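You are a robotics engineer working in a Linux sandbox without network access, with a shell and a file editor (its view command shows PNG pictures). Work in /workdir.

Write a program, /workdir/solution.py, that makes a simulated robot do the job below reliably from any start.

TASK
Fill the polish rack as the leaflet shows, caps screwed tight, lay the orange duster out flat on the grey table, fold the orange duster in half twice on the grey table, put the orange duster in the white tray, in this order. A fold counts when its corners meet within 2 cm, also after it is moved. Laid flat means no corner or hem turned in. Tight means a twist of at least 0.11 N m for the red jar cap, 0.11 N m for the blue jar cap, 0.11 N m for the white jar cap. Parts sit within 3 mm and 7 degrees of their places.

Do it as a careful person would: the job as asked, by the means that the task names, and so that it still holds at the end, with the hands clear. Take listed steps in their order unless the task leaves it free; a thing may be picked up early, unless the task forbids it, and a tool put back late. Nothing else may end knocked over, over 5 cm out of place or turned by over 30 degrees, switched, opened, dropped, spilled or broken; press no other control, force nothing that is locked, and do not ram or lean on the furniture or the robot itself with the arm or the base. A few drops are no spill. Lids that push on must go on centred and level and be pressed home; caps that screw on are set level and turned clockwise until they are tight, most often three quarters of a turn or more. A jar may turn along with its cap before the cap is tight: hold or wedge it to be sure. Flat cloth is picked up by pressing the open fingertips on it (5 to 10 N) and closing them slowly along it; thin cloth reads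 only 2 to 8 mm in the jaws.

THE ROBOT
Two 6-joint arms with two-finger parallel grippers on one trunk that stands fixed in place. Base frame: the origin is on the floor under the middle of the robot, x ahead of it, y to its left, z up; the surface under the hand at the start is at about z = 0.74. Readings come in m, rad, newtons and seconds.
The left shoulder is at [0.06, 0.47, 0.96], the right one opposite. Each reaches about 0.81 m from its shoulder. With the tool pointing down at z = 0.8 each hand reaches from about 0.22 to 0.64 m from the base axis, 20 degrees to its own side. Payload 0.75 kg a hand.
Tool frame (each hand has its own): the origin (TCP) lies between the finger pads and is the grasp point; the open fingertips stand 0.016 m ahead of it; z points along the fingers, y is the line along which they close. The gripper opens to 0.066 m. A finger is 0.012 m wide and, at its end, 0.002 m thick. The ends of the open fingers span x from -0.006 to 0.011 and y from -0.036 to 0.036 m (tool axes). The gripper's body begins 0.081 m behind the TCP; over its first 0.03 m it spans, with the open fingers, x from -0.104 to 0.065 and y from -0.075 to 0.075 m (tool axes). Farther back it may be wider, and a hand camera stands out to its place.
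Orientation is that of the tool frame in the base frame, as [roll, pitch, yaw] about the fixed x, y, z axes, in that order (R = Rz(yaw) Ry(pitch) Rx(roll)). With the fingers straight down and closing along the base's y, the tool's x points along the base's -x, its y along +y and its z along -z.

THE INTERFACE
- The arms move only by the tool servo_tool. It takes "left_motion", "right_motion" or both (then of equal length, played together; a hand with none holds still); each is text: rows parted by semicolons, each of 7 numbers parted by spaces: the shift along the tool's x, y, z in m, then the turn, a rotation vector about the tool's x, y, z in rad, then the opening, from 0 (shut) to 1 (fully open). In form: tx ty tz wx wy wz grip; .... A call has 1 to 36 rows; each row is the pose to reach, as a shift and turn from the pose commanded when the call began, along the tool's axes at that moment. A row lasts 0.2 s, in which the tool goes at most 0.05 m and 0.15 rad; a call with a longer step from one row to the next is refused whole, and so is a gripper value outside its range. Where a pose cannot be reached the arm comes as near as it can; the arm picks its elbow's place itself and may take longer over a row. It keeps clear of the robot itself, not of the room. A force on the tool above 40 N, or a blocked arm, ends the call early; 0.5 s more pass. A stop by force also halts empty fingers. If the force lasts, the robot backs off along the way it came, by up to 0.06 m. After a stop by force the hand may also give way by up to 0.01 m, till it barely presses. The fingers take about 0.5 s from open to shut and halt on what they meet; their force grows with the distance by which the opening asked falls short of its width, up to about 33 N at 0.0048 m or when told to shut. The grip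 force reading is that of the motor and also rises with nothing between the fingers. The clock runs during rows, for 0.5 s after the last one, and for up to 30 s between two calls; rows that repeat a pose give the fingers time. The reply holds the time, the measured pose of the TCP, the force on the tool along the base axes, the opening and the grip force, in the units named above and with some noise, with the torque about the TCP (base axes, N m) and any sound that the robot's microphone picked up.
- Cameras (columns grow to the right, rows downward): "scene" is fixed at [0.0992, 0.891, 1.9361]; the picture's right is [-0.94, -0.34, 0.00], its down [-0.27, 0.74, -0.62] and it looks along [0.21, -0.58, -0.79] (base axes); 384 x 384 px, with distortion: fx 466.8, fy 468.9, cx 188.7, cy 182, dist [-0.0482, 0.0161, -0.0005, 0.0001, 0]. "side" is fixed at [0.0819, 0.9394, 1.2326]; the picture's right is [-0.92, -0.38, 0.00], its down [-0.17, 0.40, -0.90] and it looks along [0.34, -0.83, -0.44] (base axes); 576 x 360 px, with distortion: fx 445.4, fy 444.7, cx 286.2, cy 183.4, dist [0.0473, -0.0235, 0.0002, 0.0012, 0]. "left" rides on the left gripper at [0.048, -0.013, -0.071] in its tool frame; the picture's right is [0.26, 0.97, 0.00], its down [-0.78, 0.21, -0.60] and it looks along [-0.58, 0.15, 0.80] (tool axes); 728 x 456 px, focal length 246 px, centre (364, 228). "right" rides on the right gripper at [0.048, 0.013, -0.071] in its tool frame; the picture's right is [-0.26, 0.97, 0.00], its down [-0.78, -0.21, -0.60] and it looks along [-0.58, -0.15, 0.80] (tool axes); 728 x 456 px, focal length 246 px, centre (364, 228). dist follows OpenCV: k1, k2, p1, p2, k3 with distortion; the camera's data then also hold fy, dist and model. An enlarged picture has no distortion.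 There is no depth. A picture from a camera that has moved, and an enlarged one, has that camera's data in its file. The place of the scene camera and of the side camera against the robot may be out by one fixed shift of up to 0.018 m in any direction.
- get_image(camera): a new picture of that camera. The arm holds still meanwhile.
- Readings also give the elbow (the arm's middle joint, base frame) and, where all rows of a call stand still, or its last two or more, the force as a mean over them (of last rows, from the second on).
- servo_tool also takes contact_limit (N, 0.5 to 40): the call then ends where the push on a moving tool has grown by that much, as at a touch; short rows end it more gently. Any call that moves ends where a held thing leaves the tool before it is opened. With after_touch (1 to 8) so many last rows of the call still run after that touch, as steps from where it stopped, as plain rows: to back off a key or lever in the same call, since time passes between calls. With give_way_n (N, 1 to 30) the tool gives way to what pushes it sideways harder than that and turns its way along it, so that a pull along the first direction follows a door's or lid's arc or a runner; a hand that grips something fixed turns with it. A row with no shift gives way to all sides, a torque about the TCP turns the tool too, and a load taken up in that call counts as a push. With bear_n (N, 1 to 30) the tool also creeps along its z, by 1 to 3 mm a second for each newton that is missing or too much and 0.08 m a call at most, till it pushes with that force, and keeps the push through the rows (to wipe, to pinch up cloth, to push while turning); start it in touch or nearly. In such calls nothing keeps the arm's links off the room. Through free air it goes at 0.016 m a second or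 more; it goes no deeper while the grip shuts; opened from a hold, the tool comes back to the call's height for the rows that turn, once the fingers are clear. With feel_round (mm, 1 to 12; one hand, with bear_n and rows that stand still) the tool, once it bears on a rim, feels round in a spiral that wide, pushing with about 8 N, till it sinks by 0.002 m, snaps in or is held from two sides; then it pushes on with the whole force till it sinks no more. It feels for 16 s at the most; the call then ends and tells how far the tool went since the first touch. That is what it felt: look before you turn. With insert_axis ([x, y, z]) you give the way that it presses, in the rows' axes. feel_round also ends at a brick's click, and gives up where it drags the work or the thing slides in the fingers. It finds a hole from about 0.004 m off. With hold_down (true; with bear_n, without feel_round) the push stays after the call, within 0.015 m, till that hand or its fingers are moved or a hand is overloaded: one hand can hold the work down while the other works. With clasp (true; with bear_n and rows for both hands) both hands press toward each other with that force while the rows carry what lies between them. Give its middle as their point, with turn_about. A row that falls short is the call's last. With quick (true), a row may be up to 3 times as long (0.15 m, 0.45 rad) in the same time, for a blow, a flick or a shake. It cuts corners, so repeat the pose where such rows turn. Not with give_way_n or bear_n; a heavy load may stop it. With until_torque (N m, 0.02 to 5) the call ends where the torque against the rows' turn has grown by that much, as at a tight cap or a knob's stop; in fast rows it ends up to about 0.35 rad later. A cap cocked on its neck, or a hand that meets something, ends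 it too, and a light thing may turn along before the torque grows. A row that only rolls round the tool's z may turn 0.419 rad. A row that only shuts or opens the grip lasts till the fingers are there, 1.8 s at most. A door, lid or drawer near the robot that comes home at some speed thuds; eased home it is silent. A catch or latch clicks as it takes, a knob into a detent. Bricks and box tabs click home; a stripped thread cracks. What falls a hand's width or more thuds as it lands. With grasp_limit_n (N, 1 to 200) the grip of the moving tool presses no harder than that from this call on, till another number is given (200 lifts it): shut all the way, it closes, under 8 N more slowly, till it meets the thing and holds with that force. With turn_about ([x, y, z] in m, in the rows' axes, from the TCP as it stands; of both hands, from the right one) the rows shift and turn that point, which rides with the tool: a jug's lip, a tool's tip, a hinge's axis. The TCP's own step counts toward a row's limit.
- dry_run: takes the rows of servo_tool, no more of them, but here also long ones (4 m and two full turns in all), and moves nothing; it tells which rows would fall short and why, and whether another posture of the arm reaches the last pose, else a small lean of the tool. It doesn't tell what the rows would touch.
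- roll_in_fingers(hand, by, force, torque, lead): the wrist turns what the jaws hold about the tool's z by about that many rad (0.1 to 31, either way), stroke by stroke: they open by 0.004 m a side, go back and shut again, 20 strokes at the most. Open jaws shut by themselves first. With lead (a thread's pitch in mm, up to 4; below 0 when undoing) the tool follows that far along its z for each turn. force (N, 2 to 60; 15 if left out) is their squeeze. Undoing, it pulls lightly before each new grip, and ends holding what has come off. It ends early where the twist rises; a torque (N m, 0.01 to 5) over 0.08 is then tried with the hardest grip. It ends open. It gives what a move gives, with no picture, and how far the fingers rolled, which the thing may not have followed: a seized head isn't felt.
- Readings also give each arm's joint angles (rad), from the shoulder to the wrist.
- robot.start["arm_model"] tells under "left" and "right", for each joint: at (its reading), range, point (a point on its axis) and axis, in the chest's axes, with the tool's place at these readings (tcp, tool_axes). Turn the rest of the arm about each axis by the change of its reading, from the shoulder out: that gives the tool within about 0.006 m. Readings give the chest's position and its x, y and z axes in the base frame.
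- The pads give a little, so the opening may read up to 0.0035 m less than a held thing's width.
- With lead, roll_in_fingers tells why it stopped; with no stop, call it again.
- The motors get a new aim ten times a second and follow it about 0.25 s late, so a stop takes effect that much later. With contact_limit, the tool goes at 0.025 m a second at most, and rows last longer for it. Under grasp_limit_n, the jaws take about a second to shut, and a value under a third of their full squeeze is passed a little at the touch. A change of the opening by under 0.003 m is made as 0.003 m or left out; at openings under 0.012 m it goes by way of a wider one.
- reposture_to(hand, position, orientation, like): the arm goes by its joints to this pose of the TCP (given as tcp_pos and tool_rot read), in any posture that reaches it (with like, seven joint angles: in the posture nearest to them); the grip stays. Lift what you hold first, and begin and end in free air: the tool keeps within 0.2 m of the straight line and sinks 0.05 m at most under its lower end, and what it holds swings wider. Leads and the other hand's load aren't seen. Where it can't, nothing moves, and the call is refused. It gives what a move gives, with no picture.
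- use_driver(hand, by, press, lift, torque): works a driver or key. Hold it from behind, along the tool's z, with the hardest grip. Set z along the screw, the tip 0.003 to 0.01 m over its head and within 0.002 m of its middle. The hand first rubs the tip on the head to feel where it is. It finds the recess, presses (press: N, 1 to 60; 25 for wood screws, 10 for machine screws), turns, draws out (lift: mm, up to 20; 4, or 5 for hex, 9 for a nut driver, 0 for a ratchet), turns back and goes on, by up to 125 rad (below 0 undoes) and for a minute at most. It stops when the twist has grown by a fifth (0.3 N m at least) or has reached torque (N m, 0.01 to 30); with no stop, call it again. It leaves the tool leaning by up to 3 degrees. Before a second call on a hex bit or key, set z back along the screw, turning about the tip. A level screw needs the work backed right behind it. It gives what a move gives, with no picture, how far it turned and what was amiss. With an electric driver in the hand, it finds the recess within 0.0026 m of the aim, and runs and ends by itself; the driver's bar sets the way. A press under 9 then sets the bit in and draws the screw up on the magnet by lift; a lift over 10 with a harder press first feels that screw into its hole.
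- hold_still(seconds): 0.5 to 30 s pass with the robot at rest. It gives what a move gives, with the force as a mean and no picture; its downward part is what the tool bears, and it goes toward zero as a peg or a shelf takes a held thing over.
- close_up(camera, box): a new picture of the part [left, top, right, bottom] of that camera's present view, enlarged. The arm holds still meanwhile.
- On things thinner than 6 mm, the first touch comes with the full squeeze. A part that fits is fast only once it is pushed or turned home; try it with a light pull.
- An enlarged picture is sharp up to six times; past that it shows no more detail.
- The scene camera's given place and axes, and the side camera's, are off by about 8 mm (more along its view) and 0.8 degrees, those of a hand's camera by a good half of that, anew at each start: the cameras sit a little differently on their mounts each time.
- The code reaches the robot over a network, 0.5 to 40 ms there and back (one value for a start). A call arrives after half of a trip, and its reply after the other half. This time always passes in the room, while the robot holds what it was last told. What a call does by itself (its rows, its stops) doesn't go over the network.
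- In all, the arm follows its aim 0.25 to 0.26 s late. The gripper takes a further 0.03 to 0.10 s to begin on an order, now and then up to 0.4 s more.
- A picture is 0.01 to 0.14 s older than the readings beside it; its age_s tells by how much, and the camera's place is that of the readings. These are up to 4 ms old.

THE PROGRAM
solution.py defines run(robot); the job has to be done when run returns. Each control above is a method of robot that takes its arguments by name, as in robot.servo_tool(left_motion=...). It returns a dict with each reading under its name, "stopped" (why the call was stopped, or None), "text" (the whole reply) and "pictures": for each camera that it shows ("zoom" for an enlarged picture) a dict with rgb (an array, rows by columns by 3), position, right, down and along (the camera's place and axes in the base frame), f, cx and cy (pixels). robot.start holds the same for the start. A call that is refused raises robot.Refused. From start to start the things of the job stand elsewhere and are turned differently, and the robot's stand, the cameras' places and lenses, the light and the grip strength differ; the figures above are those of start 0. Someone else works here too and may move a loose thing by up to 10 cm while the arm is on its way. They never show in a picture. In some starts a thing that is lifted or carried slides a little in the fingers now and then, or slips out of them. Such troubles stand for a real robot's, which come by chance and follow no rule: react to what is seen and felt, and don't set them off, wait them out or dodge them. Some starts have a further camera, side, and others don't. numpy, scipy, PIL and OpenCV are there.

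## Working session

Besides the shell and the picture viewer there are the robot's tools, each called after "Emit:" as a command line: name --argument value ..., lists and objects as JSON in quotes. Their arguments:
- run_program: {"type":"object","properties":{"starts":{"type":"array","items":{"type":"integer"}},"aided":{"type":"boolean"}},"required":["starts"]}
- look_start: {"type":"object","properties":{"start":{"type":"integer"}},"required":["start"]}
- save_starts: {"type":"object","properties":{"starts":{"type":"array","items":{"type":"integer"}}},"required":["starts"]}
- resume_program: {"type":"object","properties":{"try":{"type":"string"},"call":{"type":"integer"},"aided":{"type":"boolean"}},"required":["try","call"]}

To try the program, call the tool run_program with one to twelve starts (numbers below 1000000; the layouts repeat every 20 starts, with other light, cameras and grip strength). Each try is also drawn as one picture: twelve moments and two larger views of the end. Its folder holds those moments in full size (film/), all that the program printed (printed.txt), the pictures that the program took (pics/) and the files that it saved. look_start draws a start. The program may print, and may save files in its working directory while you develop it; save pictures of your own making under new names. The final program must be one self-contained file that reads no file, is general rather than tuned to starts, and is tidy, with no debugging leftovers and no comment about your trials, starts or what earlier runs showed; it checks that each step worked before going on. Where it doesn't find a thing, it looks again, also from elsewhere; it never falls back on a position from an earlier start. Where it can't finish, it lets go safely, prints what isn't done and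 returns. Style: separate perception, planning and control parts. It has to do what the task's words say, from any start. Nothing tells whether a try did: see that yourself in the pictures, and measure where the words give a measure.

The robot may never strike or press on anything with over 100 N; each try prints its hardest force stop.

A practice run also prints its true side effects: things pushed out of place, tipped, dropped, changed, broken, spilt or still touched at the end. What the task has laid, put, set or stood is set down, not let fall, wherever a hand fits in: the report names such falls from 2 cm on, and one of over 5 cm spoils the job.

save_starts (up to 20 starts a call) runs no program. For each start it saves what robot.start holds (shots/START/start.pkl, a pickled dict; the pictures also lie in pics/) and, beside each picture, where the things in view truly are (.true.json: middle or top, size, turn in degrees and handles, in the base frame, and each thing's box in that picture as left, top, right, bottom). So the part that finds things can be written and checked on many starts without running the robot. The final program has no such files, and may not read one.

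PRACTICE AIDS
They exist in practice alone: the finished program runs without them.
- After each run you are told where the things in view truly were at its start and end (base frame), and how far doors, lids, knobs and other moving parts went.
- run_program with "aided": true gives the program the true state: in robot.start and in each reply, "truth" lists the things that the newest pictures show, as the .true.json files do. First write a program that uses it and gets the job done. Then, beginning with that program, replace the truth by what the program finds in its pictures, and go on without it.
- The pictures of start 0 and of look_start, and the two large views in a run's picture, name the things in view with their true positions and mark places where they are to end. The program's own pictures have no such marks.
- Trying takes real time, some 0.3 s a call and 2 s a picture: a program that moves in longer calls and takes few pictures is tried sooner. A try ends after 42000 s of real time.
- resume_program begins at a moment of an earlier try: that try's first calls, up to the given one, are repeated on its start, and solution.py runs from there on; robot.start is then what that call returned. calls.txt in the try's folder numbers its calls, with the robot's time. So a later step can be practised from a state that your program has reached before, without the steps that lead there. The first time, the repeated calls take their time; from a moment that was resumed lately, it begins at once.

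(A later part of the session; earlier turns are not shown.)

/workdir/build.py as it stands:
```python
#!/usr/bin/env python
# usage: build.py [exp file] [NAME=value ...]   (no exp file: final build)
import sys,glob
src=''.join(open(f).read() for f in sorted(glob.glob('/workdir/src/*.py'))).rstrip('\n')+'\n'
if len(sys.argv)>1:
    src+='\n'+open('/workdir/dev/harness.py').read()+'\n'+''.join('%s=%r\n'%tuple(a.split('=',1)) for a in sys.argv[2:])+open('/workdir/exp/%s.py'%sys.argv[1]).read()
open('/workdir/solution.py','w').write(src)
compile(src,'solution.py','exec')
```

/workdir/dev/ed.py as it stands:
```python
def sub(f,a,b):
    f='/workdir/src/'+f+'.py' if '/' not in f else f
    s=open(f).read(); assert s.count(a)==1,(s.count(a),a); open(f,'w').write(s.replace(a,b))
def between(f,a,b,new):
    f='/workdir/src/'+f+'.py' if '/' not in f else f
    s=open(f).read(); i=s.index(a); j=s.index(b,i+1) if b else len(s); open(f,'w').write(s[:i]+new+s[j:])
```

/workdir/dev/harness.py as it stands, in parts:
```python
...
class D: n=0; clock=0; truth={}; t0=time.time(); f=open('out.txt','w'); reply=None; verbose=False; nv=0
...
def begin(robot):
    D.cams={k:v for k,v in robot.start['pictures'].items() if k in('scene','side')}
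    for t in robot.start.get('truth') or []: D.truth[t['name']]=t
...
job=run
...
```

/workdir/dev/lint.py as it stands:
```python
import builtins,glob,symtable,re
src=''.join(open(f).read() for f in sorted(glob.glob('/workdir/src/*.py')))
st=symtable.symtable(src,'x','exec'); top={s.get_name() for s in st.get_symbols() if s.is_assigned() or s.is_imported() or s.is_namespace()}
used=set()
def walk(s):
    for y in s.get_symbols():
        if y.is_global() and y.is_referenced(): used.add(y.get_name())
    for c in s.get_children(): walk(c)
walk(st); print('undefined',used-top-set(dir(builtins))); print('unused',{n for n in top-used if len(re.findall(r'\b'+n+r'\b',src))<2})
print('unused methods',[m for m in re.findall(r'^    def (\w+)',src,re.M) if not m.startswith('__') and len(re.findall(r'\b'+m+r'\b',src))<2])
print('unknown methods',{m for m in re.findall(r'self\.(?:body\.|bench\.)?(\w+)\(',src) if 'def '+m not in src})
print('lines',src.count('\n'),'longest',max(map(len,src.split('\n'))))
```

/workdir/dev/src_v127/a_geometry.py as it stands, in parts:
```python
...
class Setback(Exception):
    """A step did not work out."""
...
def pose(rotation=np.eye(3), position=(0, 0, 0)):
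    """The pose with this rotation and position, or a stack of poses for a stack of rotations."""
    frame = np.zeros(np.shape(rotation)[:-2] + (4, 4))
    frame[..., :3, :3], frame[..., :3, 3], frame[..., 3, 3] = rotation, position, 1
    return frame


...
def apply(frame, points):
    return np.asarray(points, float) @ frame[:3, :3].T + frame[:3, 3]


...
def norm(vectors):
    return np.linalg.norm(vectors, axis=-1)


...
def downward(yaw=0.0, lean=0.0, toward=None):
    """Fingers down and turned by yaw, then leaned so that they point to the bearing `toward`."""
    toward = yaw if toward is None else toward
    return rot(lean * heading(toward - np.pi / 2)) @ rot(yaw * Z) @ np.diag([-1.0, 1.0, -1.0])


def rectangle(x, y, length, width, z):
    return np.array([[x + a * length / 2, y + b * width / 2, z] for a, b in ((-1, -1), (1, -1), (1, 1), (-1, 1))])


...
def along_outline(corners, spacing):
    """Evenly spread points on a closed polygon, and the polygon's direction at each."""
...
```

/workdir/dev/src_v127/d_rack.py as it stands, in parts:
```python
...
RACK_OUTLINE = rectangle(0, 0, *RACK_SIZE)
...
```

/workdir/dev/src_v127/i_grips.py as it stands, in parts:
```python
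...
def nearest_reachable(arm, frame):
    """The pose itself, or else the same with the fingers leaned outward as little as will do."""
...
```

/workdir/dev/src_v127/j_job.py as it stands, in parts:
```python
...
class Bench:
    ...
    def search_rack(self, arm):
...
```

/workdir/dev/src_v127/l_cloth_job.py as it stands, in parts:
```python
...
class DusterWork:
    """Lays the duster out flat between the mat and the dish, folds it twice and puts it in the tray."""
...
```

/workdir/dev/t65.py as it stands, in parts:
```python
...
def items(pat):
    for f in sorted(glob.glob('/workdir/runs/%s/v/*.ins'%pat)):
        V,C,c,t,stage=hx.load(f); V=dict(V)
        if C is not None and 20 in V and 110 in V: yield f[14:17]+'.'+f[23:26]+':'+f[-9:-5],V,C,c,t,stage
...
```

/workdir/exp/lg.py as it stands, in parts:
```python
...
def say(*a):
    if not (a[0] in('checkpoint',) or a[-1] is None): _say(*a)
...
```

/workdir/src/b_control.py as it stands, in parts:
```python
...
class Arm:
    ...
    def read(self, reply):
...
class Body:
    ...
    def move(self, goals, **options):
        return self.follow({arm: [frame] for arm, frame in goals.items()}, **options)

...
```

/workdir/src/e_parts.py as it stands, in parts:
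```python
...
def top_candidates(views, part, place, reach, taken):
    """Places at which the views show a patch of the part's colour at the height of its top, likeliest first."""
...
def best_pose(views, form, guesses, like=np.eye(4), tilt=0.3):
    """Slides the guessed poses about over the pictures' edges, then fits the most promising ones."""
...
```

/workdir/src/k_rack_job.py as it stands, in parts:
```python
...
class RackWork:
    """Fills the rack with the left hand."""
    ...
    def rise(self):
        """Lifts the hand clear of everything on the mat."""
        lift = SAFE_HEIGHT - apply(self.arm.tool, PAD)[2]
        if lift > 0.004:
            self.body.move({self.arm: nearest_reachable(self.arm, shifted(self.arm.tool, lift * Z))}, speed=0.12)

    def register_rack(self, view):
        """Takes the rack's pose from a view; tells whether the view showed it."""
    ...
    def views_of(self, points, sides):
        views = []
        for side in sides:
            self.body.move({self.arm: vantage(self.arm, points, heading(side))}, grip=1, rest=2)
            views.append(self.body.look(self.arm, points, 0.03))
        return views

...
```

```bash
cd /workdir && cat src/l_cloth_job.py
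```

```text
MAT_SIZE = (0.27, 0.29, MAT - TABLE)
CORNER_GAP = 0.02


class DusterWork:
    """Lays the duster out flat between the mat and the dish, folds it twice and puts it in the tray."""

    def __init__(self, bench):
        self.bench, self.body = bench, bench.body
        self.left, self.right = self.arms = bench.body.arms
        self.mat = self.edge = self.front = self.homes = self.trail = None
        self.chance = np.random.default_rng(0)

    def boxes(self):
        placed = [(self.bench.rack, RACK_SIZE), (self.bench.rack @ pose(position=POCKET_X * X), (0.052, 0.25, 0.071)),
                  (self.mat, MAT_SIZE), (self.bench.dish, DISH.size), (self.bench.tray, TRAY.size)]
        return [box for box in placed if box[0] is not None]

    def zone(self):
        return along_outline(rectangle(self.front[0] + SIDE / 2, self.front[1], 0.32, 0.3, TABLE), 0.05)[0]

    def free_corner(self):
        """Where the table's near edge meets the line of the mat's right edge."""
        for side, aside in itertools.product((None, X, -Y), (0.23, 0.3)):
            start = at_height(self.bench.rack[:3, 3], TABLE) - [0.13, aside - 0.04, 0]
            view = self.bench.view_of(self.left, start + rectangle(-0.06, 0.02, 0.24, 0.2, 0), side)
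            runs = [bare_run(view, start, direction) for direction in (-X, Y)]
            if None not in runs and 0.05 < runs[0] < 0.3 and runs[1] < aside - 0.04:
                return start + [-runs[0], runs[1], 0]
        raise Setback("the free part of the table was not found")

    def slide(self, pattern, frame, goal):
        """Takes the dish or the tray by its right wall and slides it to a goal; returns where it then stands."""
        for _ in range(3):
            ahead = heading(wrap(bearing(frame[:3, 0]), 2 * np.pi / pattern.turns))
            turn = wrap(bearing(goal[:3, 0]) - bearing(ahead), 2 * np.pi / pattern.turns)
            if norm((goal - frame)[:2, 3]) < 0.018 and abs(turn) < 0.09:
                break
            motion = pose(rot(turn * Z), at_height(goal[:3, 3] - rot(turn * Z) @ frame[:3, 3], 0))
            inward = np.cross(Z, ahead)
            inner = at_height(frame[:3, 3] - (pattern.size[1] / 2 - 0.018) * inward - 0.078 * ahead, TABLE + 0.011)
            hold = min(pinch_stances(self.right, inner, inward, 0, 0.032, [], motion=motion), key=lambda option: option[0])[1]
            self.hover({self.right: hold}, 0.06, 0.032)
            self.body.move({self.right: hold}, speed=0.06, rest=1)
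            self.body.set_grip([self.right], 0, grasp_limit_n=25)
            self.body.move({self.right: shifted(hold, 0.004 * Z)}, speed=0.03, pressing=True)
            self.body.move({self.right: shifted(motion @ hold, 0.004 * Z)}, speed=0.06, turn_rate=0.25, pressing=True)
            self.body.move({self.right: motion @ hold}, speed=0.03, rest=1, pressing=True)
            self.body.set_grip([self.right], 0.024)
            self.withdraw({self.right: UPRIGHT})
            frame = self.bench.locate(pattern, goal[:3, 3])
        return frame

    def draw_tray_near(self):
        """Slides the tray to just behind the dish, where the right hand reaches well."""
        near = pose(rot(-0.1 * Z), [apply(self.bench.dish, DISH.box())[:, 0].max() + 0.132, self.bench.dish[1, 3], TABLE])
        self.bench.tray = self.slide(TRAY, self.bench.locate(TRAY, self.bench.tray[:3, 3]), near)

    def make_room(self):
        """Finds the place for the duster, and slides the dish and the tray aside if that is too narrow."""
        self.edge, mat_side = self.free_corner()[:2]
        self.mat = pose(position=[self.edge + 0.21, mat_side + MAT_SIZE[1] / 2, TABLE])
        self.bench.dish = self.bench.locate(DISH, self.bench.dish[:3, 3])
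        self.bench.tray = self.bench.locate(TRAY, [self.edge + 0.39, mat_side - 0.52, TABLE])
        self.homes = self.bench.dish, self.bench.tray
        left_side = min(mat_side, 0.23)
        x, y = self.bench.dish[:2, 3]
        if apply(self.bench.dish, DISH.box())[:, 1].max() > left_side - 0.375:
            aside = pose(position=[min(x, self.edge + 0.135), left_side - 0.4 - DISH.size[1] / 2, TABLE])
            self.bench.dish = self.slide(DISH, self.bench.dish, aside)
        if apply(self.bench.tray, TRAY.box())[:, 1].max() > left_side - 0.375:
            self.draw_tray_near()
        y = left_side - 0.2
        farthest = min(arm.shoulder[0] + np.sqrt(0.67 ** 2 - (abs(y - arm.shoulder[1]) - SIDE / 2) ** 2) for arm in self.arms)
        self.front = np.array([max(self.edge + 0.045, min(0.33, farthest - SIDE)), y, TABLE])

    def put_back(self):
        """Slides the tray and the dish to where they stood."""
        dish, tray = self.homes
        self.bench.tray = self.slide(TRAY, self.bench.locate(TRAY, self.bench.tray[:3, 3]), tray)
        self.bench.dish = self.slide(DISH, self.bench.locate(DISH, self.bench.dish[:3, 3]), dish)
        if max(norm((frame - home)[:2, 3]) for frame, home in zip((self.bench.dish, self.bench.tray), self.homes)) > 0.04:
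            raise Setback("the dish or the tray is not back in its place")

    def survey(self, points=None, z=TABLE + THICKNESS):
        """The duster's outline, from views of both hands, until all of it has been seen."""
        points, views = self.zone() if points is None else points, []
        for arm in [self.right, self.left] * 3:
            if norm((np.mean(points, axis=0) - arm.shoulder)[:2]) < 0.78:
                views.append(self.bench.view_of(arm, points))
            spread = Spread(views, z) if views else None
            if spread is None or spread.area < 0.1 * SIDE ** 2:
                points = along_outline(rectangle(self.front[0] + 0.2, 0.25 * arm.sense, 0.4, 0.5, TABLE), 0.06)[0]
            elif len(views) > 1 and not len(spread.unseen):
                return spread
            else:
                points = np.vstack([spread.unseen[::3], spread.outline[::100 if len(spread.unseen) else 20]])
        if spread.area < 0.1 * SIDE ** 2:
            raise Setback("the duster was not found")
        return spread

    def glide(self, ways, **options):
        """Takes the fingertips through waypoints, and goes on after a slip if the hands still hold the duster."""
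        routes = {arm: route for arm, (_, route) in plan_ways({arm: arm.tool for arm in ways}, ways, self.boxes()).items()}
        if any(route is None for route in routes.values()):
            raise Setback("the hands cannot go their way")
        for _ in range(3):
            stopped = self.body.trace(routes, **options)
            if not stopped:
                return
            if "left the tool" not in stopped:
                break
            self.check_hold(ways)
            passed = np.argmin(sum(norm(route - arm.joints) for arm, route in routes.items()))
            routes = {arm: route[passed:] for arm, route in routes.items()}
        raise Setback("a move with the duster was cut short")

    def carry(self, legs, speed):
        for leg in legs:
            self.check_hold(leg)
            self.glide(leg, speed=speed, rest=2)

    def withdraw(self, aways):
        """Takes the hands up and a little to the side."""
        self.glide({arm: [(tip_of(arm.tool) + step, yaw_of(arm.tool), lean_of(arm.tool))
                          for step in (0.015 * away + 0.02 * Z, 0.025 * away + 0.08 * Z)] for arm, away in aways.items()}, speed=0.12)

    def hover(self, goals, height=0.06, opening=FULL_OPENING):
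        others = {arm: parking(arm) for arm in self.arms if arm not in goals}
        self.body.move({arm: shifted(frame, height * Z) for arm, frame in goals.items()} | others, grip=opening / FULL_OPENING)

    def pinch(self, goals, width, depth, thickest, roll=0.0):
        """Presses the open fingertips down and closes them slowly along the cloth, with a roll; returns the hands' poses."""
        self.hover(goals)
        goals = {arm: shifted(frame, (TABLE - apply(frame, [[0, y, FINGERTIP] for y in (-width / 2, width / 2)])[:, 2].min()) * Z)
                 for arm, frame in goals.items()}
        self.body.move({arm: shifted(frame, 0.03 * Z) for arm, frame in goals.items()}, speed=0.1, grip=width / FULL_OPENING)
        self.body.move({arm: shifted(frame, 0.012 * Z) for arm, frame in goals.items()}, speed=0.08, rest=1)
        for arm, frame in goals.items():
            self.body.line_up(arm, FINGERTIP * Z, tip_of(frame), -Z, 0.0015)
        self.body.move({arm: shifted(frame, -depth * Z) for arm, frame in goals.items()}, speed=0.05, rest=1, pressing=True)
        gaps = [*np.arange(width - 0.008, 0.012, -0.008), 0, 0]
        closing = [[0, 0, 0, 0, 0, roll * min(1, (width - gap) / (width - 0.018)), gap / FULL_OPENING] for gap in gaps]
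        if self.body.servo({arm: closing for arm in goals}, grasp_limit_n=FULL_FORCE)["stopped"]:
            self.body.set_grip(list(goals), 0)
        self.check_hold(goals, thickest)
        return {arm: arm.tool for arm in goals}

    def check_hold(self, arms, thickest=0.03):
        for arm in arms:
            if not 0.0012 < arm.opening < thickest:
                raise Setback(f"the {arm.side} hand has no good hold of the duster")

    def let_go(self):
        """Opens the hands and lifts them clear. If the duster is held up, one hand first makes way and the other lowers it."""
        other, arm = sorted(self.arms, key=lambda arm: arm.opening * (arm.grip == 0))
        place = self.front + [0.14, -0.1 * arm.sense, 0]
        with contextlib.suppress(Setback):
            if arm.grip == 0 and arm.opening > 0.0012 and tip_of(arm.tool)[2] > TABLE + 0.05:
                self.body.set_grip([other], 0.045)
                self.body.move({other: parking(other)})
                self.glide({arm: [(at_height(place, z), easy_yaw(arm, yaw_of(arm.tool), place), UPRIGHT)
                                  for z in (tip_of(arm.tool)[2], TABLE + 0.045)]}, speed=0.12)
        self.body.set_grip(self.arms, 0.045)
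        for arm in self.arms:
            with contextlib.suppress(Setback):
                if tip_of(arm.tool)[2] < TABLE + 0.08:
                    self.withdraw({arm: -0.5 * arm.sense * Y})

    def open_on_table(self, aways, rise=0.004, opening=0.035):
        """Opens the hands that have laid the duster down, and draws them away."""
        self.body.move({arm: shifted(arm.tool, rise * Z) for arm in aways}, speed=0.02, grip=opening / FULL_OPENING, rest=2)
        self.withdraw(aways)

    def draw_out(self, arm):
        """Lifts the duster by the one hand that holds it, and lays it down in a line."""
        self.carry(line_legs(self.front, {arm: arm.tool}), 0.17)
        self.open_on_table({arm: UPRIGHT})

    def take_from(self, box, attempt):
        """Takes the duster out of the dish or the tray, if it lies there; later attempts reach deeper, nearer its middle."""
        heap = Spread([self.bench.view_of(self.right, apply(box, DISH.box(0.04)))], TABLE + 0.03)
        if heap.area < 0.05 * SIDE ** 2 or np.abs(apply(inv(box), heap.centre)[:2]).max() > 0.11:
            return False
        outward = heap.outline[np.argmax(norm(heap.outline - heap.centre))] - heap.centre
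        local = np.clip(apply(inv(box), heap.centre + 0.4 * 0.6 ** attempt * outward), -0.062, 0.062)
        tip = at_height(apply(box, local), TABLE + max(0.005, 0.011 - 0.003 * attempt))
        options = pinch_stances(self.right, tip, np.cross(outward, Z), 0.8, 0, self.boxes()[:2])
        goals = {self.right: min(options, key=lambda option: option[0])[1]}
        self.hover(goals, 0.09, 0.05)
        self.body.move(goals, speed=0.06, pressing=True)
        self.body.set_grip([self.right], 0, 4, grasp_limit_n=FULL_FORCE)
        self.draw_out(self.right)
        return True

    def shake_open(self, spread, misses):
        """Pinches the top layer with one hand, so that any folds fall open, and draws the duster out from there."""
        indices, likeness = spread.tips()
        tips = spread.at(indices[np.argsort(misses * self.chance.random(len(indices)) - likeness)])
        places = [spread.centre + share * (tip - spread.centre) for share in (self.chance.uniform(0.45, 0.7), 0.3) for tip in tips]
        pile = min(0.016, THICKNESS * SIDE ** 2 / spread.area)
        for place in filter(spread.covers, [*places, spread.centre]):
            arm = min(self.arms, key=lambda arm: norm(arm.shoulder - place))
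            inward = heading(bearing(spread.centre - place) + misses * self.chance.uniform(-1, 1))
            try:
                options = pinch_stances(arm, at_height(place + PINCH_WIDTH / 2 * inward, TABLE), inward, 1.0, PINCH_WIDTH, self.boxes())
            except Setback:
                continue
            self.pinch({arm: min(options, key=lambda option: option[0])[1]}, PINCH_WIDTH, min(0.006, 0.01 + 0.002 * misses - pile), 0.04)
            return self.draw_out(arm)
        raise Setback("the duster lies out of reach")

    def lay_by_hem(self, spread, misses):
        """Lifts the duster by a hem in both hands, lets it hang out, and draws it onto the table; tells whether it could."""
        for options, length, offset in hem_pinches(self.arms, spread, self.boxes())[misses:misses + 4]:
            legs_from = functools.partial(hem_legs, self.front, length, offset)
            try:
                goals = choose_hold(options, legs_from, self.boxes())
            except Setback:
                continue
            self.carry(legs_from(self.pinch(goals, PINCH_WIDTH, 0.005, 0.014)), 0.13)
            self.open_on_table({arm: -heading(0.2 * arm.sense) for arm in goals})
            return True
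        return False

    def crease_place(self):
        """Where the crease of the first fold is laid."""
        return np.array([max(0.345, self.edge + 0.045), self.front[1] + 0.028, TABLE])

    def ridge_hold(self, spread):
        """The poses that pinch up the duster's middle line; None unless it lies flat on the bare table, within reach."""
        if not spread.is_flat() or clearance(spread.outline, self.boxes()) < 0.004 or spread.outline[:, 0].min() < self.edge:
            return None
        far_left, far_right, near_left, near_right = corners = spread.corners()
        leftward = unit(far_left + near_left - far_right - near_right)
        away = np.cross(leftward, Z)
        tips = {arm: at_height(corners.mean(axis=0) - 0.001 * away - 0.105 * arm.sense * leftward, TABLE) for arm in self.arms}
        closing = rot(-RIDGE_SKEW * Z) @ away
        try:
            options = {arm: pinch_stances(arm, tip + RIDGE_WIDTH / 2 * closing, closing, 0, RIDGE_WIDTH, self.boxes() + fences(arm, tips))
                       for arm, tip in tips.items()}
            return choose_hold(options, functools.partial(ridge_legs, self.crease_place()), self.boxes())
        except Setback:
            return None

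    def spread_out(self, folded):
        """Takes the duster from where it is and lays it out again and again; returns the hold for folding it, once it is flat."""
        boxes, misses, stalls, area = [self.bench.dish], 0, 0, 0.0
        for _ in range(60):
            try:
                if boxes and self.take_from(boxes[0], misses):
                    misses = 0
                boxes = []
                spread = self.survey()
                hold = self.ridge_hold(spread)
                if hold:
                    return hold
                stalls, area = (stalls + 1) * (abs(spread.area - area) < 0.04 * SIDE ** 2), spread.area
                boxes = [box for box in (self.bench.dish, self.bench.tray) if np.abs(apply(inv(box), spread.centre)[:2]).max() < 0.1]
                if boxes:
                    continue
                stuck = (folded and area < 0.7 * SIDE ** 2) or stalls >= (2 if area < 0.95 * SIDE ** 2 else 5)
                if stuck or not self.lay_by_hem(spread, misses):
                    self.shake_open(spread, misses)
                    folded, stalls = False, 0
                misses = 0
            except Setback as setback:
                print(f"Trying again, as {setback}.")
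                misses += 1
                self.let_go()
        raise Setback("the duster would not lie flat")

    def fold_once(self, hold):
        """Pinches up the middle line with both hands, so that the halves hang side by side, and lays them down."""
        crease = self.crease_place()
        self.carry(ridge_legs(crease, self.pinch(hold, RIDGE_WIDTH, 0.005, 0.012, -RIDGE_SKEW)), 0.1)
        self.open_on_table({arm: -X for arm in hold})
        strip = self.survey(along_outline(rectangle(crease[0] + SIDE / 4, crease[1], 0.18, 0.3, TABLE), 0.05)[0], TABLE + 2 * THICKNESS)
        if not strip.is_rectangle(0.131, SIDE, 0.016):
            raise Setback("the first fold is not true")
        return strip

    def far_left_corner(self, expected):
        """The far left corner of the folded duster and the way its far hem runs, as the left hand sees them."""
        around = expected + rectangle(-0.06, -0.02, 0.2, 0.14, 0)
        for side in (Y, None):
            self.body.move({self.left: vantage(self.left, around, side)}, grip=1, rest=1)
            end = Spread([self.body.look(self.left)], TABLE + 0.007).left_end(expected)
            if end is not None:
                self.body.move({self.left: parking(self.left)})
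                return end
        raise Setback("the left end of the duster is not where it was")

    def fold_twice(self, strip):
        """Pinches the right end, draws the duster toward that arm's side, and takes this end over to the other one."""
        arm, (far_left, far_right, near_left, near_right) = self.right, strip.corners()
        way = unit(far_left + near_left - far_right - near_right)
        hem = strip.edge(far_right + END_INSET * np.cross(Z, way), way)
        room = strip.centre[1] - apply(self.bench.dish, DISH.box())[:, 1].max()
        back = np.clip(room - 0.065, 0, 0.16) * way
        legs_from = functools.partial(end_legs, way, back, far_left - back, way)
        options = {arm: pinch_stances(arm, at_height(hem + 0.044 * way, TABLE), way, 0, END_WIDTH, self.boxes(), (0.12, 0.3, 0.2))}
        starts = self.pinch(choose_hold(options, legs_from, self.boxes()), END_WIDTH, 0.005, 0.013)
        self.carry(legs_from(starts)[:1], 0.1)
        corner, onward = self.far_left_corner(far_left - back)
        self.carry(end_legs(way, back, corner, onward, starts)[1:], 0.1)
        self.open_on_table({arm: onward})
        self.trail = np.cross(onward, Z)
        return self.survey_stack(corner - SIDE / 4 * (onward + self.trail))

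    def shove(self, start, turn, end, width=0.05):
        """Presses the open fingertips lightly on the folded duster, turns it and slides it to a place."""
        arm, legs_from = self.right, functools.partial(shove_legs, turn, end)
        options = {arm: pinch_stances(arm, start, heading(arm.bearing_to(end) - turn + np.pi / 2), 0, 0, self.boxes()[:3])}
        goals = choose_hold(options, legs_from, self.boxes())
        self.hover(goals, 0.05, width)
        self.body.move({arm: shifted(goals[arm], 0.013 * Z)}, speed=0.08, rest=1)
        self.body.move(goals, speed=0.03, rest=1, pressing=True)
        self.glide(legs_from(goals)[0], speed=0.08, rest=1, pressing=True)
        self.withdraw({arm: UPRIGHT})

    def scoop(self, frame, crease):
        """Slides the lower fingertip along the table under a crease, while the upper one comes down on top."""
        arm, width, across = self.right, 0.056, frame[:3, 1] * np.sign(frame[2, 1])
        frame = shifted(frame, crease - 0.008 * self.trail + width / 2 * across - tip_of(frame))
        self.hover({arm: frame}, 0.05, width)
        self.body.move({arm: shifted(frame, 0.012 * Z)}, speed=0.08, rest=1)
        self.body.line_up(arm, FINGERTIP * Z, tip_of(frame), -Z, 0.0015)
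        self.body.move({arm: shifted(frame, -0.003 * Z)}, speed=0.04, rest=1, pressing=True)
        sliding = [(0.033 * share * self.trail - share * (width - 0.02) / 2 * across, width - share * (width - 0.02))
                   for share in np.minimum(np.arange(1, 9) / 7, 1)]
        for steps in (sliding, [(0.0055 * across, 0)] * 3):
            rows = [[*(shift @ frame[:3, :3]), 0, 0, 0, gap / FULL_OPENING] for shift, gap in steps]
            self.body.servo({arm: rows}, grasp_limit_n=FULL_FORCE)

    def tow(self, stack):
        """Scoops the duster up by the crease of its first fold, and draws it into the tray."""
        arm, legs_from = self.right, functools.partial(tow_legs, self.bench.tray, self.trail)
        crease = at_height(stack.edge(stack.centre - SIDE / 4 * self.trail, self.trail), TABLE)
        options = pinch_stances(arm, crease + 0.013 * self.trail + 0.019 * Z, self.trail, 0, 0, self.boxes(), (SCOOP_TILT, 0.65, 0.55))
        self.scoop(choose_hold({arm: options}, legs_from, self.boxes())[arm], crease)
        self.carry(legs_from({arm: arm.tool}), 0.06)
        self.trail = square_to(self.bench.tray, Y)
        self.open_on_table({arm: -self.trail}, 0.01, 0.04)

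    def side_view(self, target, azimuth, lowest):
        """An enlarged picture of a point from low down at one side."""
        for swing, arm in itertools.product((0, 0.2, -0.2), sorted(self.arms, key=lambda arm: norm(target + 0.2 * heading(azimuth) - arm.shoulder))):
            frame = low_vantage(arm, target, azimuth + swing, self.boxes(), lowest)
            if frame is not None:
                self.hover({arm: frame})
                self.body.move({arm: frame}, rest=2)
                view = self.body.look(arm, target + rectangle(0, 0, 0.06, 0.06, 0.008), 0.005)
                self.body.move({arm: shifted(frame, 0.06 * Z)})
                return view
        raise Setback("the duster's corners cannot be seen from the side")

    def corner_gap(self, stack, lowest):
        """How far apart the four corners of the folded duster lie, seen from two sides; infinite if they do not show."""
        outward = self.trail + np.cross(Z, self.trail)
        corner = stack.outline[np.argmax(stack.outline @ outward)] - 0.004 * outward - 0.002 * Z
        return layer_gap([self.side_view(corner, bearing(self.trail) + turn, lowest) for turn in (0.35, 1.92)], corner, outward)

    def survey_stack(self, place, z=TABLE):
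        stack = self.survey(along_outline(rectangle(*place[:2], 0.2, 0.2, z), 0.04)[0], z + 3 * THICKNESS)
        self.trail = stack.axis(self.trail)
        if not stack.is_rectangle(0.13, 0.13, 0.022):
            raise Setback("the folded duster is not square")
        return stack

    def bring_beside_tray(self, stack):
        """Slides the folded duster to the left of the tray, with the crease of its first fold toward the tray."""
        self.draw_tray_near()
        place = self.bench.tray[:3, 3] + [-0.04, 0.265, 0]
        place[0] = min(place[0], self.right.shoulder[0] + np.sqrt(0.66 ** 2 - (place[1] - self.right.shoulder[1]) ** 2))
        for _ in range(4):
            turn, off = wrap(np.pi / 2 - 0.1 - bearing(self.trail)), norm((stack.centre - place)[:2])
            if abs(turn) < 0.2 and off < 0.02:
                break
            self.shove(at_height(stack.centre, TABLE + 0.011), turn, at_height(place, TABLE + 0.011))
            trail, self.trail = self.trail, rot(turn * Z) @ self.trail
            stack = self.survey_stack(place)
            if off > 0.1 and norm((stack.centre - place)[:2]) > 0.8 * off:
                self.trail = stack.axis(trail)
        return stack

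    def put_away(self, stack):
        self.tow(stack)
        self.bench.tray = self.bench.locate(TRAY, self.bench.tray[:3, 3])
        stack = self.survey_stack(self.bench.tray[:3, 3], TABLE + 0.004)
        if np.abs(apply(inv(self.bench.tray), stack.outline)[:, :2]).max() > TRAY.size[0] / 2 - 0.003:
            raise Setback("the duster is not within the tray's walls")
        return stack

    def fold_and_put_away(self):
        """Does the three steps in their order, and begins anew with laying out whenever one of them goes wrong.

        The corners are to meet with a millimetre to spare, less after many attempts. The last attempts put away any fold.
        """
        for attempt in range(30):
            allowed = min(CORNER_GAP - 0.0012 + 0.00005 * attempt, CORNER_GAP) if attempt < 27 else np.inf
            hold = self.spread_out(attempt > 0)
            try:
                stack = self.bring_beside_tray(self.fold_twice(self.fold_once(hold)))
                on_table = self.corner_gap(stack, 0.35)
                if on_table > allowed + 0.0003:
                    raise Setback("its corners do not meet")
                in_tray = self.corner_gap(self.put_away(stack), 0.45)
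                if in_tray > allowed:
                    raise Setback("its corners came apart on the way into the tray")
                return max(on_table - 0.0003, in_tray) <= CORNER_GAP
            except Setback as setback:
                print(f"Laying the duster out again, as {setback}.")
                self.let_go()
        return False

    def finish(self):
        self.make_room()
        try:
            if not self.fold_and_put_away():
                raise Setback("the duster would not stay folded with its corners together")
        finally:
            self.let_go()
            self.put_back()
```

```bash
cd /workdir && python3 - <<'E'
exec(open('dev/ed.py').read())
between('k_rack_job','    def survey(self, wanted):','    def hover_over','''    def find_parts(self, views, sides):
        """Finds the loose parts in the views, and takes a closer look at those that do not show well."""
        taken, place = [apply(self.bench.rack, RACK_OUTLINE)], self.ground[:3, 3]
        for part in self.parts:
            if part not in self.seated:
                part.frame = find_part(views, part, place, 0.28, taken)
                taken += [] if part.frame is None else [apply(part.frame, part.form.points)]
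        for part in [part for part in self.parts if part.frame is None]:
            for top in top_candidates(views, part, place, 0.28, taken)[:2]:
                if part.frame is None:
                    part.frame = find_part(self.views_of(top + rectangle(0, 0, 0.1, 0.1, 0), sides), part, top, 0.06, taken)

    def survey(self, wanted):
        """Finds the rack and the loose parts, looking farther and from other sides until the wanted part shows."""
        self.rise()
        for widen, sides in ((0, (0.0, 2.2, -2.2)), (0.08, (3.1, 1.5, -1.5)), (0.16, (0.7, -0.7, 2.6))):
            views = self.views_of(apply(self.ground, along_outline(rectangle(0, 0, 0.28 + widen, 0.36 + widen, 0), 0.06)[0]), sides)
            if not any([self.register_rack(view) for view in views[::-1]]):
                self.bench.search_rack(self.arm)
            self.find_parts(views, sides)
            if wanted.frame is not None:
                return
        raise Setback(f"the {wanted.name} was not found")

''')
E
python3 dev/lint.py
cat > exp/k3.py <<'E'
# the first survey only, with some parts missed in the wide views
exec(open('/workdir/exp/lg.py').read())
DusterWork.finish=lambda w:None
_fp=find_part
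def find_part(views,p,place,reach,taken):
    if reach>.1 and p.name in('rough block','white cap','finish jar','blue cap'): return None
    f=_fp(views,p,place,reach,taken)
    if reach<.1: say('close',p.name,None if f is None else round(best_pose(views,p.form,[f],f).matched,2))
    return f
def fill(w):
    w.body.move({w.arm: nearest_reachable(w.arm, pose(downward(), apply(w.bench.rack, [-0.02, 0, 0.12])))})
    w.survey(w.parts[0]); T=D.truth; off=w.bench.rack[:2,3]-T['beech polish rack']['centre'][:2]; out=[]
    for p in w.parts:
        t=[t for k,t in T.items() if k.split()[0]==p.name.split()[0] and k.split()[-1]==p.name.split()[-1]][0]
        out.append(None if p.frame is None else round(1000*norm(apply(p.frame,p.form.size[2]/2*Z)[:2]-off-t['centre'][:2])))
    say(out)
RackWork.fill=fill
def main(robot):
    begin(robot); job(robot)
E
./build.py k3; sync
```

```text
undefined set()
unused set()
unused methods []
unknown methods {'likeness'}
lines 2551 longest 156
```

Emit:
run_program --starts '[658,646,649]' --aided true

```text
start 658: the program ran to its end; ended at 217 s after 108 calls; force stops 0; side effects: none; picture: runs/131_start658/film.png
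truly, at the start (base frame, m): coarse compound jar middle [0.485, 0.348, 0.773], turned -90.0 degrees; fine compound jar middle [0.485, 0.286, 0.773], turned -90.0 degrees; finish compound jar middle [0.495, 0.43, 0.773], turned 155.0 degrees; rough sanding block middle [0.45, 0.193, 0.774], turned -90.0 degrees; smooth sanding block middle [0.45, 0.239, 0.774], turned -90.0 degrees; red jar cap middle [0.415, 0.286, 0.753], turned 90.0 degrees; blue jar cap middle [0.361, 0.345, 0.751], turned -148.0 degrees; white jar cap middle [0.415, 0.348, 0.753], turned 90.0 degrees; orange duster middle [0.432, -0.251, 0.764], its own corners [[0.448, -0.234, 0.747], [0.498, -0.319, 0.75], [0.486, -0.222, 0.789], [0.353, -0.131, 0.782]], 31% lying open; grey table top [0.648, -0.005, 0.74], turned -90.0 degrees; linen tray top [0.71, -0.387, 0.744], turned -87.0 degrees; blue dish middle [0.459, -0.26, 0.755], turned -97.0 degrees; white tray middle [0.71, -0.387, 0.752], turned -87.0 degrees; hard rubber board middle [0.51, 0.305, 0.743], turned -90.0 degrees
truly, at the end (base frame, m): coarse compound jar middle [0.485, 0.348, 0.773], turned -90.0 degrees; fine compound jar middle [0.485, 0.286, 0.773], turned -90.0 degrees; finish compound jar middle [0.495, 0.43, 0.773], turned 155.0 degrees; rough sanding block middle [0.45, 0.193, 0.774], turned -90.0 degrees; smooth sanding block middle [0.45, 0.239, 0.774], turned -90.0 degrees; red jar cap middle [0.415, 0.286, 0.753], turned 90.0 degrees; blue jar cap middle [0.361, 0.345, 0.751], turned -148.0 degrees; white jar cap middle [0.415, 0.348, 0.753], turned 90.0 degrees; orange duster middle [0.432, -0.251, 0.764], its own corners [[0.448, -0.234, 0.747], [0.498, -0.319, 0.75], [0.486, -0.222, 0.789], [0.353, -0.131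, 0.782]], 31% lying open; grey table top [0.648, -0.005, 0.74], turned -90.0 degrees; linen tray top [0.71, -0.387, 0.744], turned -87.0 degrees; hard rubber board middle [0.51, 0.305, 0.743], turned -90.0 degrees

start 646: the program ran to its end; ended at 217 s after 106 calls; force stops 0; side effects: none; picture: runs/131_start646/film.png
truly, at the start (base frame, m): coarse compound jar middle [0.472, 0.376, 0.773], turned 147.0 degrees; fine compound jar middle [0.485, 0.286, 0.773], turned -90.0 degrees; finish compound jar middle [0.472, 0.439, 0.773], turned 147.0 degrees; rough sanding block middle [0.45, 0.193, 0.774], turned -90.0 degrees; smooth sanding block middle [0.45, 0.239, 0.774], turned -90.0 degrees; red jar cap middle [0.415, 0.286, 0.753], turned 90.0 degrees; blue jar cap middle [0.367, 0.413, 0.752], turned 105.0 degrees; white jar cap middle [0.415, 0.348, 0.753], turned 90.0 degrees; orange duster middle [0.406, -0.215, 0.764], its own corners [[0.421, -0.197, 0.747], [0.477, -0.278, 0.75], [0.457, -0.182, 0.789], [0.319, -0.1, 0.782]], 32% lying open; grey table top [0.648, -0.005, 0.74], turned -90.0 degrees; linen tray top [0.699, -0.365, 0.744], turned -104.0 degrees; blue dish middle [0.434, -0.222, 0.755], turned -92.0 degrees; hard rubber board middle [0.51, 0.305, 0.743], turned -90.0 degrees; beech polish rack middle [0.58, 0.305, 0.759], turned -90.0 degrees
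truly, at the end (base frame, m): coarse compound jar middle [0.472, 0.376, 0.773], turned 147.0 degrees; fine compound jar middle [0.485, 0.286, 0.773], turned -90.0 degrees; finish compound jar middle [0.472, 0.439, 0.773], turned 147.0 degrees; rough sanding block middle [0.45, 0.193, 0.774], turned -90.0 degrees; smooth sanding block middle [0.45, 0.239, 0.774], turned -90.0 degrees; red jar cap middle [0.415, 0.286, 0.753], turned 90.0 degrees; blue jar cap middle [0.367, 0.413, 0.752], turned 105.0 degrees; white jar cap middle [0.415, 0.348, 0.753], turned 90.0 degrees; orange duster middle [0.406, -0.215, 0.764], its own corners [[0.421, -0.197, 0.747], [0.477, -0.278, 0.75], [0.457, -0.182, 0.789], [0.319, -0.1, 0.782]], 32% lying open; grey table top [0.648, -0.005, 0.74], turned -90.0 degrees; linen tray top [0.699, -0.365, 0.744], turned -104.0 degrees; hard rubber board middle [0.51, 0.305, 0.743], turned -90.0 degrees

start 649: the program ran to its end; ended at 219 s after 105 calls; force stops 0; side effects: none; picture: runs/131_start649/film.png
truly, at the start (base frame, m): coarse compound jar middle [0.485, 0.348, 0.773], turned -90.0 degrees; fine compound jar middle [0.485, 0.286, 0.773], turned -90.0 degrees; finish compound jar middle [0.485, 0.41, 0.773], turned -90.0 degrees; rough sanding block middle [0.45, 0.193, 0.774], turned -90.0 degrees; smooth sanding block middle [0.361, 0.422, 0.768], turned 2.0 degrees; red jar cap middle [0.415, 0.286, 0.753], turned 90.0 degrees; blue jar cap middle [0.424, 0.406, 0.753], turned -122.0 degrees; white jar cap middle [0.415, 0.348, 0.753], turned 90.0 degrees; orange duster middle [0.411, -0.347, 0.764], its own corners [[0.425, -0.328, 0.747], [0.483, -0.409, 0.75], [0.461, -0.313,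 0.789], [0.321, -0.235, 0.782]], 32% lying open; grey table top [0.648, -0.005, 0.74], turned -90.0 degrees; linen tray top [0.708, -0.369, 0.744], turned -101.0 degrees; blue dish middle [0.439, -0.354, 0.755], turned -91.0 degrees
truly, at the end (base frame, m): coarse compound jar middle [0.485, 0.348, 0.773], turned -90.0 degrees; fine compound jar middle [0.485, 0.286, 0.773], turned -90.0 degrees; finish compound jar middle [0.485, 0.41, 0.773], turned -90.0 degrees; rough sanding block middle [0.45, 0.193, 0.774], turned -90.0 degrees; smooth sanding block middle [0.361, 0.422, 0.768], turned 2.0 degrees; red jar cap middle [0.415, 0.286, 0.753], turned 90.0 degrees; blue jar cap middle [0.424, 0.406, 0.753], turned -122.0 degrees; white jar cap middle [0.415, 0.348, 0.753], turned 90.0 degrees; orange duster middle [0.411, -0.347, 0.764], its own corners [[0.425, -0.328, 0.747], [0.483, -0.409, 0.75], [0.461, -0.313, 0.789], [0.321, -0.235, 0.782]], 32% lying open; grey table top [0.648, -0.005, 0.74], turned -90.0 degrees; linen tray top [0.708, -0.369, 0.744], turned -101.0 degrees; blue dish middle [0.439, -0.354, 0.755], turned -91.0 degrees
```

```bash
cd /workdir && ./build.py; sync; for d in runs/131_start*; do echo "== $d"; cut -c1-140 $d/out.txt; done
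```

```text
== runs/131_start646
[81 158s/156] close finish jar 0.78
[88 175s/170] close blue cap 0.77
[95 193s/185] close white cap 0.87
[102 211s/202] close rough block 0.64
[102 211s/202] [3, 2, 3, 4, 5, 4, 5, 3]
[106 217s/207] PRINT Not done: the coarse jar is not in the rack; the fine jar is not in the rack; the finish jar is not in the rack; the re
== runs/131_start649
[80 160s/158] close finish jar 0.74
[87 177s/173] close blue cap 0.83
[94 195s/187] close white cap 0.78
[101 212s/205] close rough block 0.73
[101 212s/205] [1, 1, 1, 2, 2, 2, 3, 2]
[105 219s/210] PRINT Not done: the coarse jar is not in the rack; the fine jar is not in the rack; the finish jar is not in the rack; the re
== runs/131_start658
[83 158s/157] close finish jar 0.63
[90 176s/172] close blue cap 0.69
[97 193s/187] close white cap 0.62
[104 210s/204] close rough block 0.43
[104 210s/204] [3, 0, 5, 5, 4, 1, 5, 2]
[108 217s/209] PRINT Not done: the coarse jar is not in the rack; the fine jar is not in the rack; the finish jar is not in the rack; the re
```

```bash
cd /workdir && sed -n 1,45p src/a_geometry.py; grep -n "#" src/*.py | grep -v "=====" | cut -c1-170; cat src/g_corners.py
```

```text
"""Fill the polish rack, then spread, fold and put away the duster.

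The file has five parts: geometry, control, perception, planning and the job itself.
Lengths are in metres and angles in radians. Poses are 4 x 4 matrices in the base frame.
"""
import contextlib
import copy
import functools
import itertools
from dataclasses import dataclass

import cv2
import numpy as np
from scipy.interpolate import interp1d
from scipy.ndimage import maximum_filter1d, uniform_filter1d
from scipy.optimize import least_squares, linear_sum_assignment
from scipy.spatial.transform import Rotation

# ======================================================================================
# Geometry
# ======================================================================================

X, Y, Z = np.eye(3)
TABLE = 0.74
MAT = TABLE + 0.006
FINGERTIP = 0.016
FULL_OPENING = 0.066


class Setback(Exception):
    """A step did not work out."""


def rot(vector):
    return cv2.Rodrigues(np.asarray(vector, float))[0]


def rotvec(matrix):
    return Rotation.from_matrix(matrix).as_rotvec()


def pose(rotation=np.eye(3), position=(0, 0, 0)):
    """The pose with this rotation and position, or a stack of poses for a stack of rotations."""
    frame = np.zeros(np.shape(rotation)[:-2] + (4, 4))
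    frame[..., :3, :3], frame[..., :3, 3], frame[..., 3, 3] = rotation, position, 1
src/a_geometry.py:20:# Geometry
src/b_control.py:2:# Control
src/c_views.py:2:# Perception: pictures and edges
src/c_views.py:8:# Cross-sections of a finger, from its tip back: tool z, half width, thickness.
src/d_rack.py:2:# Perception: the rack, which also serves to calibrate the arms
src/d_rack.py:5:# The rack's frame lies on the mat, with x pointing away from the labels.
src/d_rack.py:18:# Where its sides are in shade the rack's upper edges stand out against the mat, elsewhere its whole outline does.
src/e_parts.py:2:# Perception: jars, caps and blocks
src/e_parts.py:25:# How far a cap reaches down over the jar's neck when it is set on, and when it is tight.
src/f_table.py:2:# Perception: the dish, the tray and the free part of the table
src/g_cloth.py:2:# Perception: the duster
src/h_plan.py:2:# Planning
src/i_hands.py:1:# The hand as boxes in the tool's frame: the rail, the camera, the bracket, the wrist and the fingers' roots.
src/i_ways.py:1:# The jaws pinch and lay the first fold askew, which leaves the upper half a little to the left, as the second fold needs it.
src/i_ways.py:3:# The pinch for the second fold is this far from the far hem.
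src/i_ways.py:7:# The hands' way when they lay the duster down, as distance to go and height: its lower hem is dragged out first.
src/i_ways.py:9:# The same for the duster that hangs from its middle line, with the hands' lean.
src/i_ways.py:11:# The way of the folded duster's crease over the tray, as distance before the tray's middle and height.
src/j_job.py:2:# The job
src/k_rack_job.py:3:# With this grip the pads slip on a cap once it is well past tight.
def edge_support(field, angle, *stretches):
    """How well an edge runs from each pixel at an angle, anticlockwise from the right, in the weakest of some stretches."""
    way, supports = np.array([np.cos(angle), -np.sin(angle)]), []
    agreement = field @ line_vectors(way[None])[0].astype(np.float32)
    for near, far in stretches:
        line = 20 + np.linspace(near, far, 24)[:, None] * way
        columns, rows = np.maximum(1 - np.abs(line.T[..., None] - np.arange(41)), 0)
        supports.append(cv2.filter2D(agreement, -1, rows.T @ columns / len(line)))
    return np.min(supports, axis=0)


def band_ends(colours, seen):
    """The right ends of hems in a picture of 0.25 mm pixels, and how likely each is to be real.

    A hem shows as a band, more strongly coloured than the cloth's faces, whose lower edge meets its end at an angle.
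    """
    shades = np.log(cv2.GaussianBlur(colours, (0, 0), 0.8) + 0.05)
    slopes = cv2.Sobel(shades, -1, 1, 0) + 1j * cv2.Sobel(shades, -1, 0, 1)
    power = (np.abs(slopes) ** 2).mean(axis=2)
    lines = 2 * (slopes ** 2).mean(axis=2) / (power + cv2.dilate(power, np.ones((3, 3))) + 0.013)
    field = np.dstack([lines.real, lines.imag]).astype(np.float32)
    ends = {a: edge_support(field, np.radians(a), (2.5, 6), (6, 10), (8, 13)) - ((a - 92) / 90) ** 2 for a in range(60, 131, 10)}
    lower = {b: edge_support(field, np.radians(b), (3, 9), (9, 17)) + 0.1 for b in range(140, 231, 10)}
    angles = [(a, b) for a in ends for b in lower if 70 <= b - a <= 120]
    fits = np.array([0.8 * np.minimum(ends[a], lower[b]) + 0.1 * (ends[a] + lower[b]) for a, b in angles])
    fit = fits.max(axis=0) * seen
    found = []
    for row, column in zip(*np.nonzero((fit == cv2.dilate(fit, np.ones((9, 9)))) & (fit > 0.35))):
        a, b = np.radians(angles[fits[:, row, column].argmax()])
        axes = np.array([[np.cos(b), -np.sin(b)], [np.cos(a), -np.sin(a)]])
        band, above, below, beyond = (pixels(shades, np.mgrid[u:u + length, v:v + height].T @ axes + [column + 0.5, row + 0.5]).mean(axis=(0, 1))
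                                      for u, length, v, height in ((4, 18, 4, 8), (4, 16, 19, 4), (2, 14, -6, 4), (-6, 4, 3, 9)))
        evidence = 10 * fit[row, column] + (12 * band - 2 * above - 5 * beyond) @ [1, 0, -1] + 1.3 * np.tanh((band - below).sum()) - 16.5
        if evidence > -3 and orangeness(np.exp(band) - 0.05, 1) > 0:
            found.append([*([column, row] + 8 * axes[1]), 1 / (1 + np.exp(-evidence))])
    found = np.reshape(found, (-1, 3))
    return found[:, :2], found[:, 2]


def lowest_end(colours, seen):
    """The end of the lowest hem in such a picture, if any: where the outline first steps up, even if only a sliver shows."""
    tint = cv2.GaussianBlur(colours[..., 0] - colours[..., 2], (0, 0), 0.7)
    rows = np.maximum.accumulate(np.clip(tint[::-1] / 0.15 - 1.1, 0, 1)).sum(axis=0)
    bulge = rows - uniform_filter1d(rows, 17)
    steps = np.column_stack([np.arange(len(rows)) + 0.5, rows])[(bulge == maximum_filter1d(bulge, 13)) & (bulge > 0.8)]
    return [step - [0, 8.5] for step in steps if pixels(seen, step[None]).all()][:1]


def hem_ends(view, corner, outward):
    """The lines of sight to the ends of the hems that face the camera at a corner of the folded duster, and their likelihoods."""
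    across = unit(np.cross(Z, view.eye - corner))
    axes = 0.00025 * np.array([across * np.sign(across @ outward), -Z])
    origin = corner - [160, 160] @ axes
    points = origin + np.mgrid[:280, :280].T @ axes
    colours = (view.colours(points) / view.white()).astype(np.float32)
    seen = cv2.erode((view.sees(points) & (norm(points - corner) < 0.043)).astype(np.uint8), np.ones((21, 21)), borderValue=0)
    places, likelihoods = band_ends(colours, seen)
    for place in lowest_end(colours, seen):
        others = norm(places - place) > 7
        places, likelihoods = np.vstack([place, places[others]]), np.append(1, likelihoods[others])
    return origin + places @ axes - view.eye, likelihoods


def layer_corners(views, sights):
    """Up to four distinct points at which lines of sight from two views meet; one view may be a little too high or low."""
    (rays_a, likely_a), (rays_b, likely_b), (eye_a, eye_b) = *sights, (view.eye for view in views)
    crossing = np.cross(rays_a[:, None], rays_b)[..., 2:]
    on_a = eye_a + rays_a[:, None] * np.cross(eye_b - eye_a, rays_b)[:, 2:] / crossing
    on_b = eye_b + rays_b * np.cross(eye_b - eye_a, rays_a)[:, None, 2:] / crossing
    best = 0.0, []
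    for offset in np.arange(-0.005, 0.0051, 0.0005):
        merits = np.sqrt(np.outer(likely_a, likely_b)) / (1 + (((on_a - on_b)[..., 2] - offset) / 0.0015) ** 4)
        total, points = -(offset / 0.008) ** 2, []
        for pair in sorted(zip(*linear_sum_assignment(merits, maximize=True)), key=lambda pair: -merits[pair]):
            if merits[pair] > 0.2 and len(points) < 4 and all(norm(on_a[pair] - point) > 0.005 for point in points):
                total, points = total + merits[pair], [*points, on_a[pair]]
        if total > best[0]:
            best = total, points
    return np.reshape(best[1], (-1, 3))


def layer_gap(views, corner, outward):
    """The greatest level distance between the corners of the folded duster's layers.

    It is infinite unless all four corners show, three of them in both views. What only one view shows counts with a margin.
    """
    sights = [hem_ends(view, corner, outward) for view in views]
    corners, clear = layer_corners(views, sights), [rays[likelihoods > 0.6] for rays, likelihoods in sights]
    one_more = any((norm(np.cross(corners - view.eye, unit(ray))) > 0.005).all() for view, rays in zip(views, clear) for ray in rays)
    if len(corners) + one_more < 4:
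        return np.inf
    groups = [corners] + [rays * (1 if len(corners) == 4 else 1.1) for rays in clear]
    return max(norm((points[:, None] - points)[..., :2]).max(initial=0) for points in groups)
```

```bash
cd /workdir && ./build.py && cp solution.py dev/final_v132.py && cp -r src dev/src_v132 && python3 dev/lint.py && grep -nE "open\(|truth|pickle|/workdir|import os|import sys" solution.py | head; sync
```

```text
undefined set()
unused set()
unused methods []
unknown methods {'likeness'}
lines 2551 longest 156
2303:    def shake_open(self, spread, misses):
2371:                    self.shake_open(spread, misses)
```

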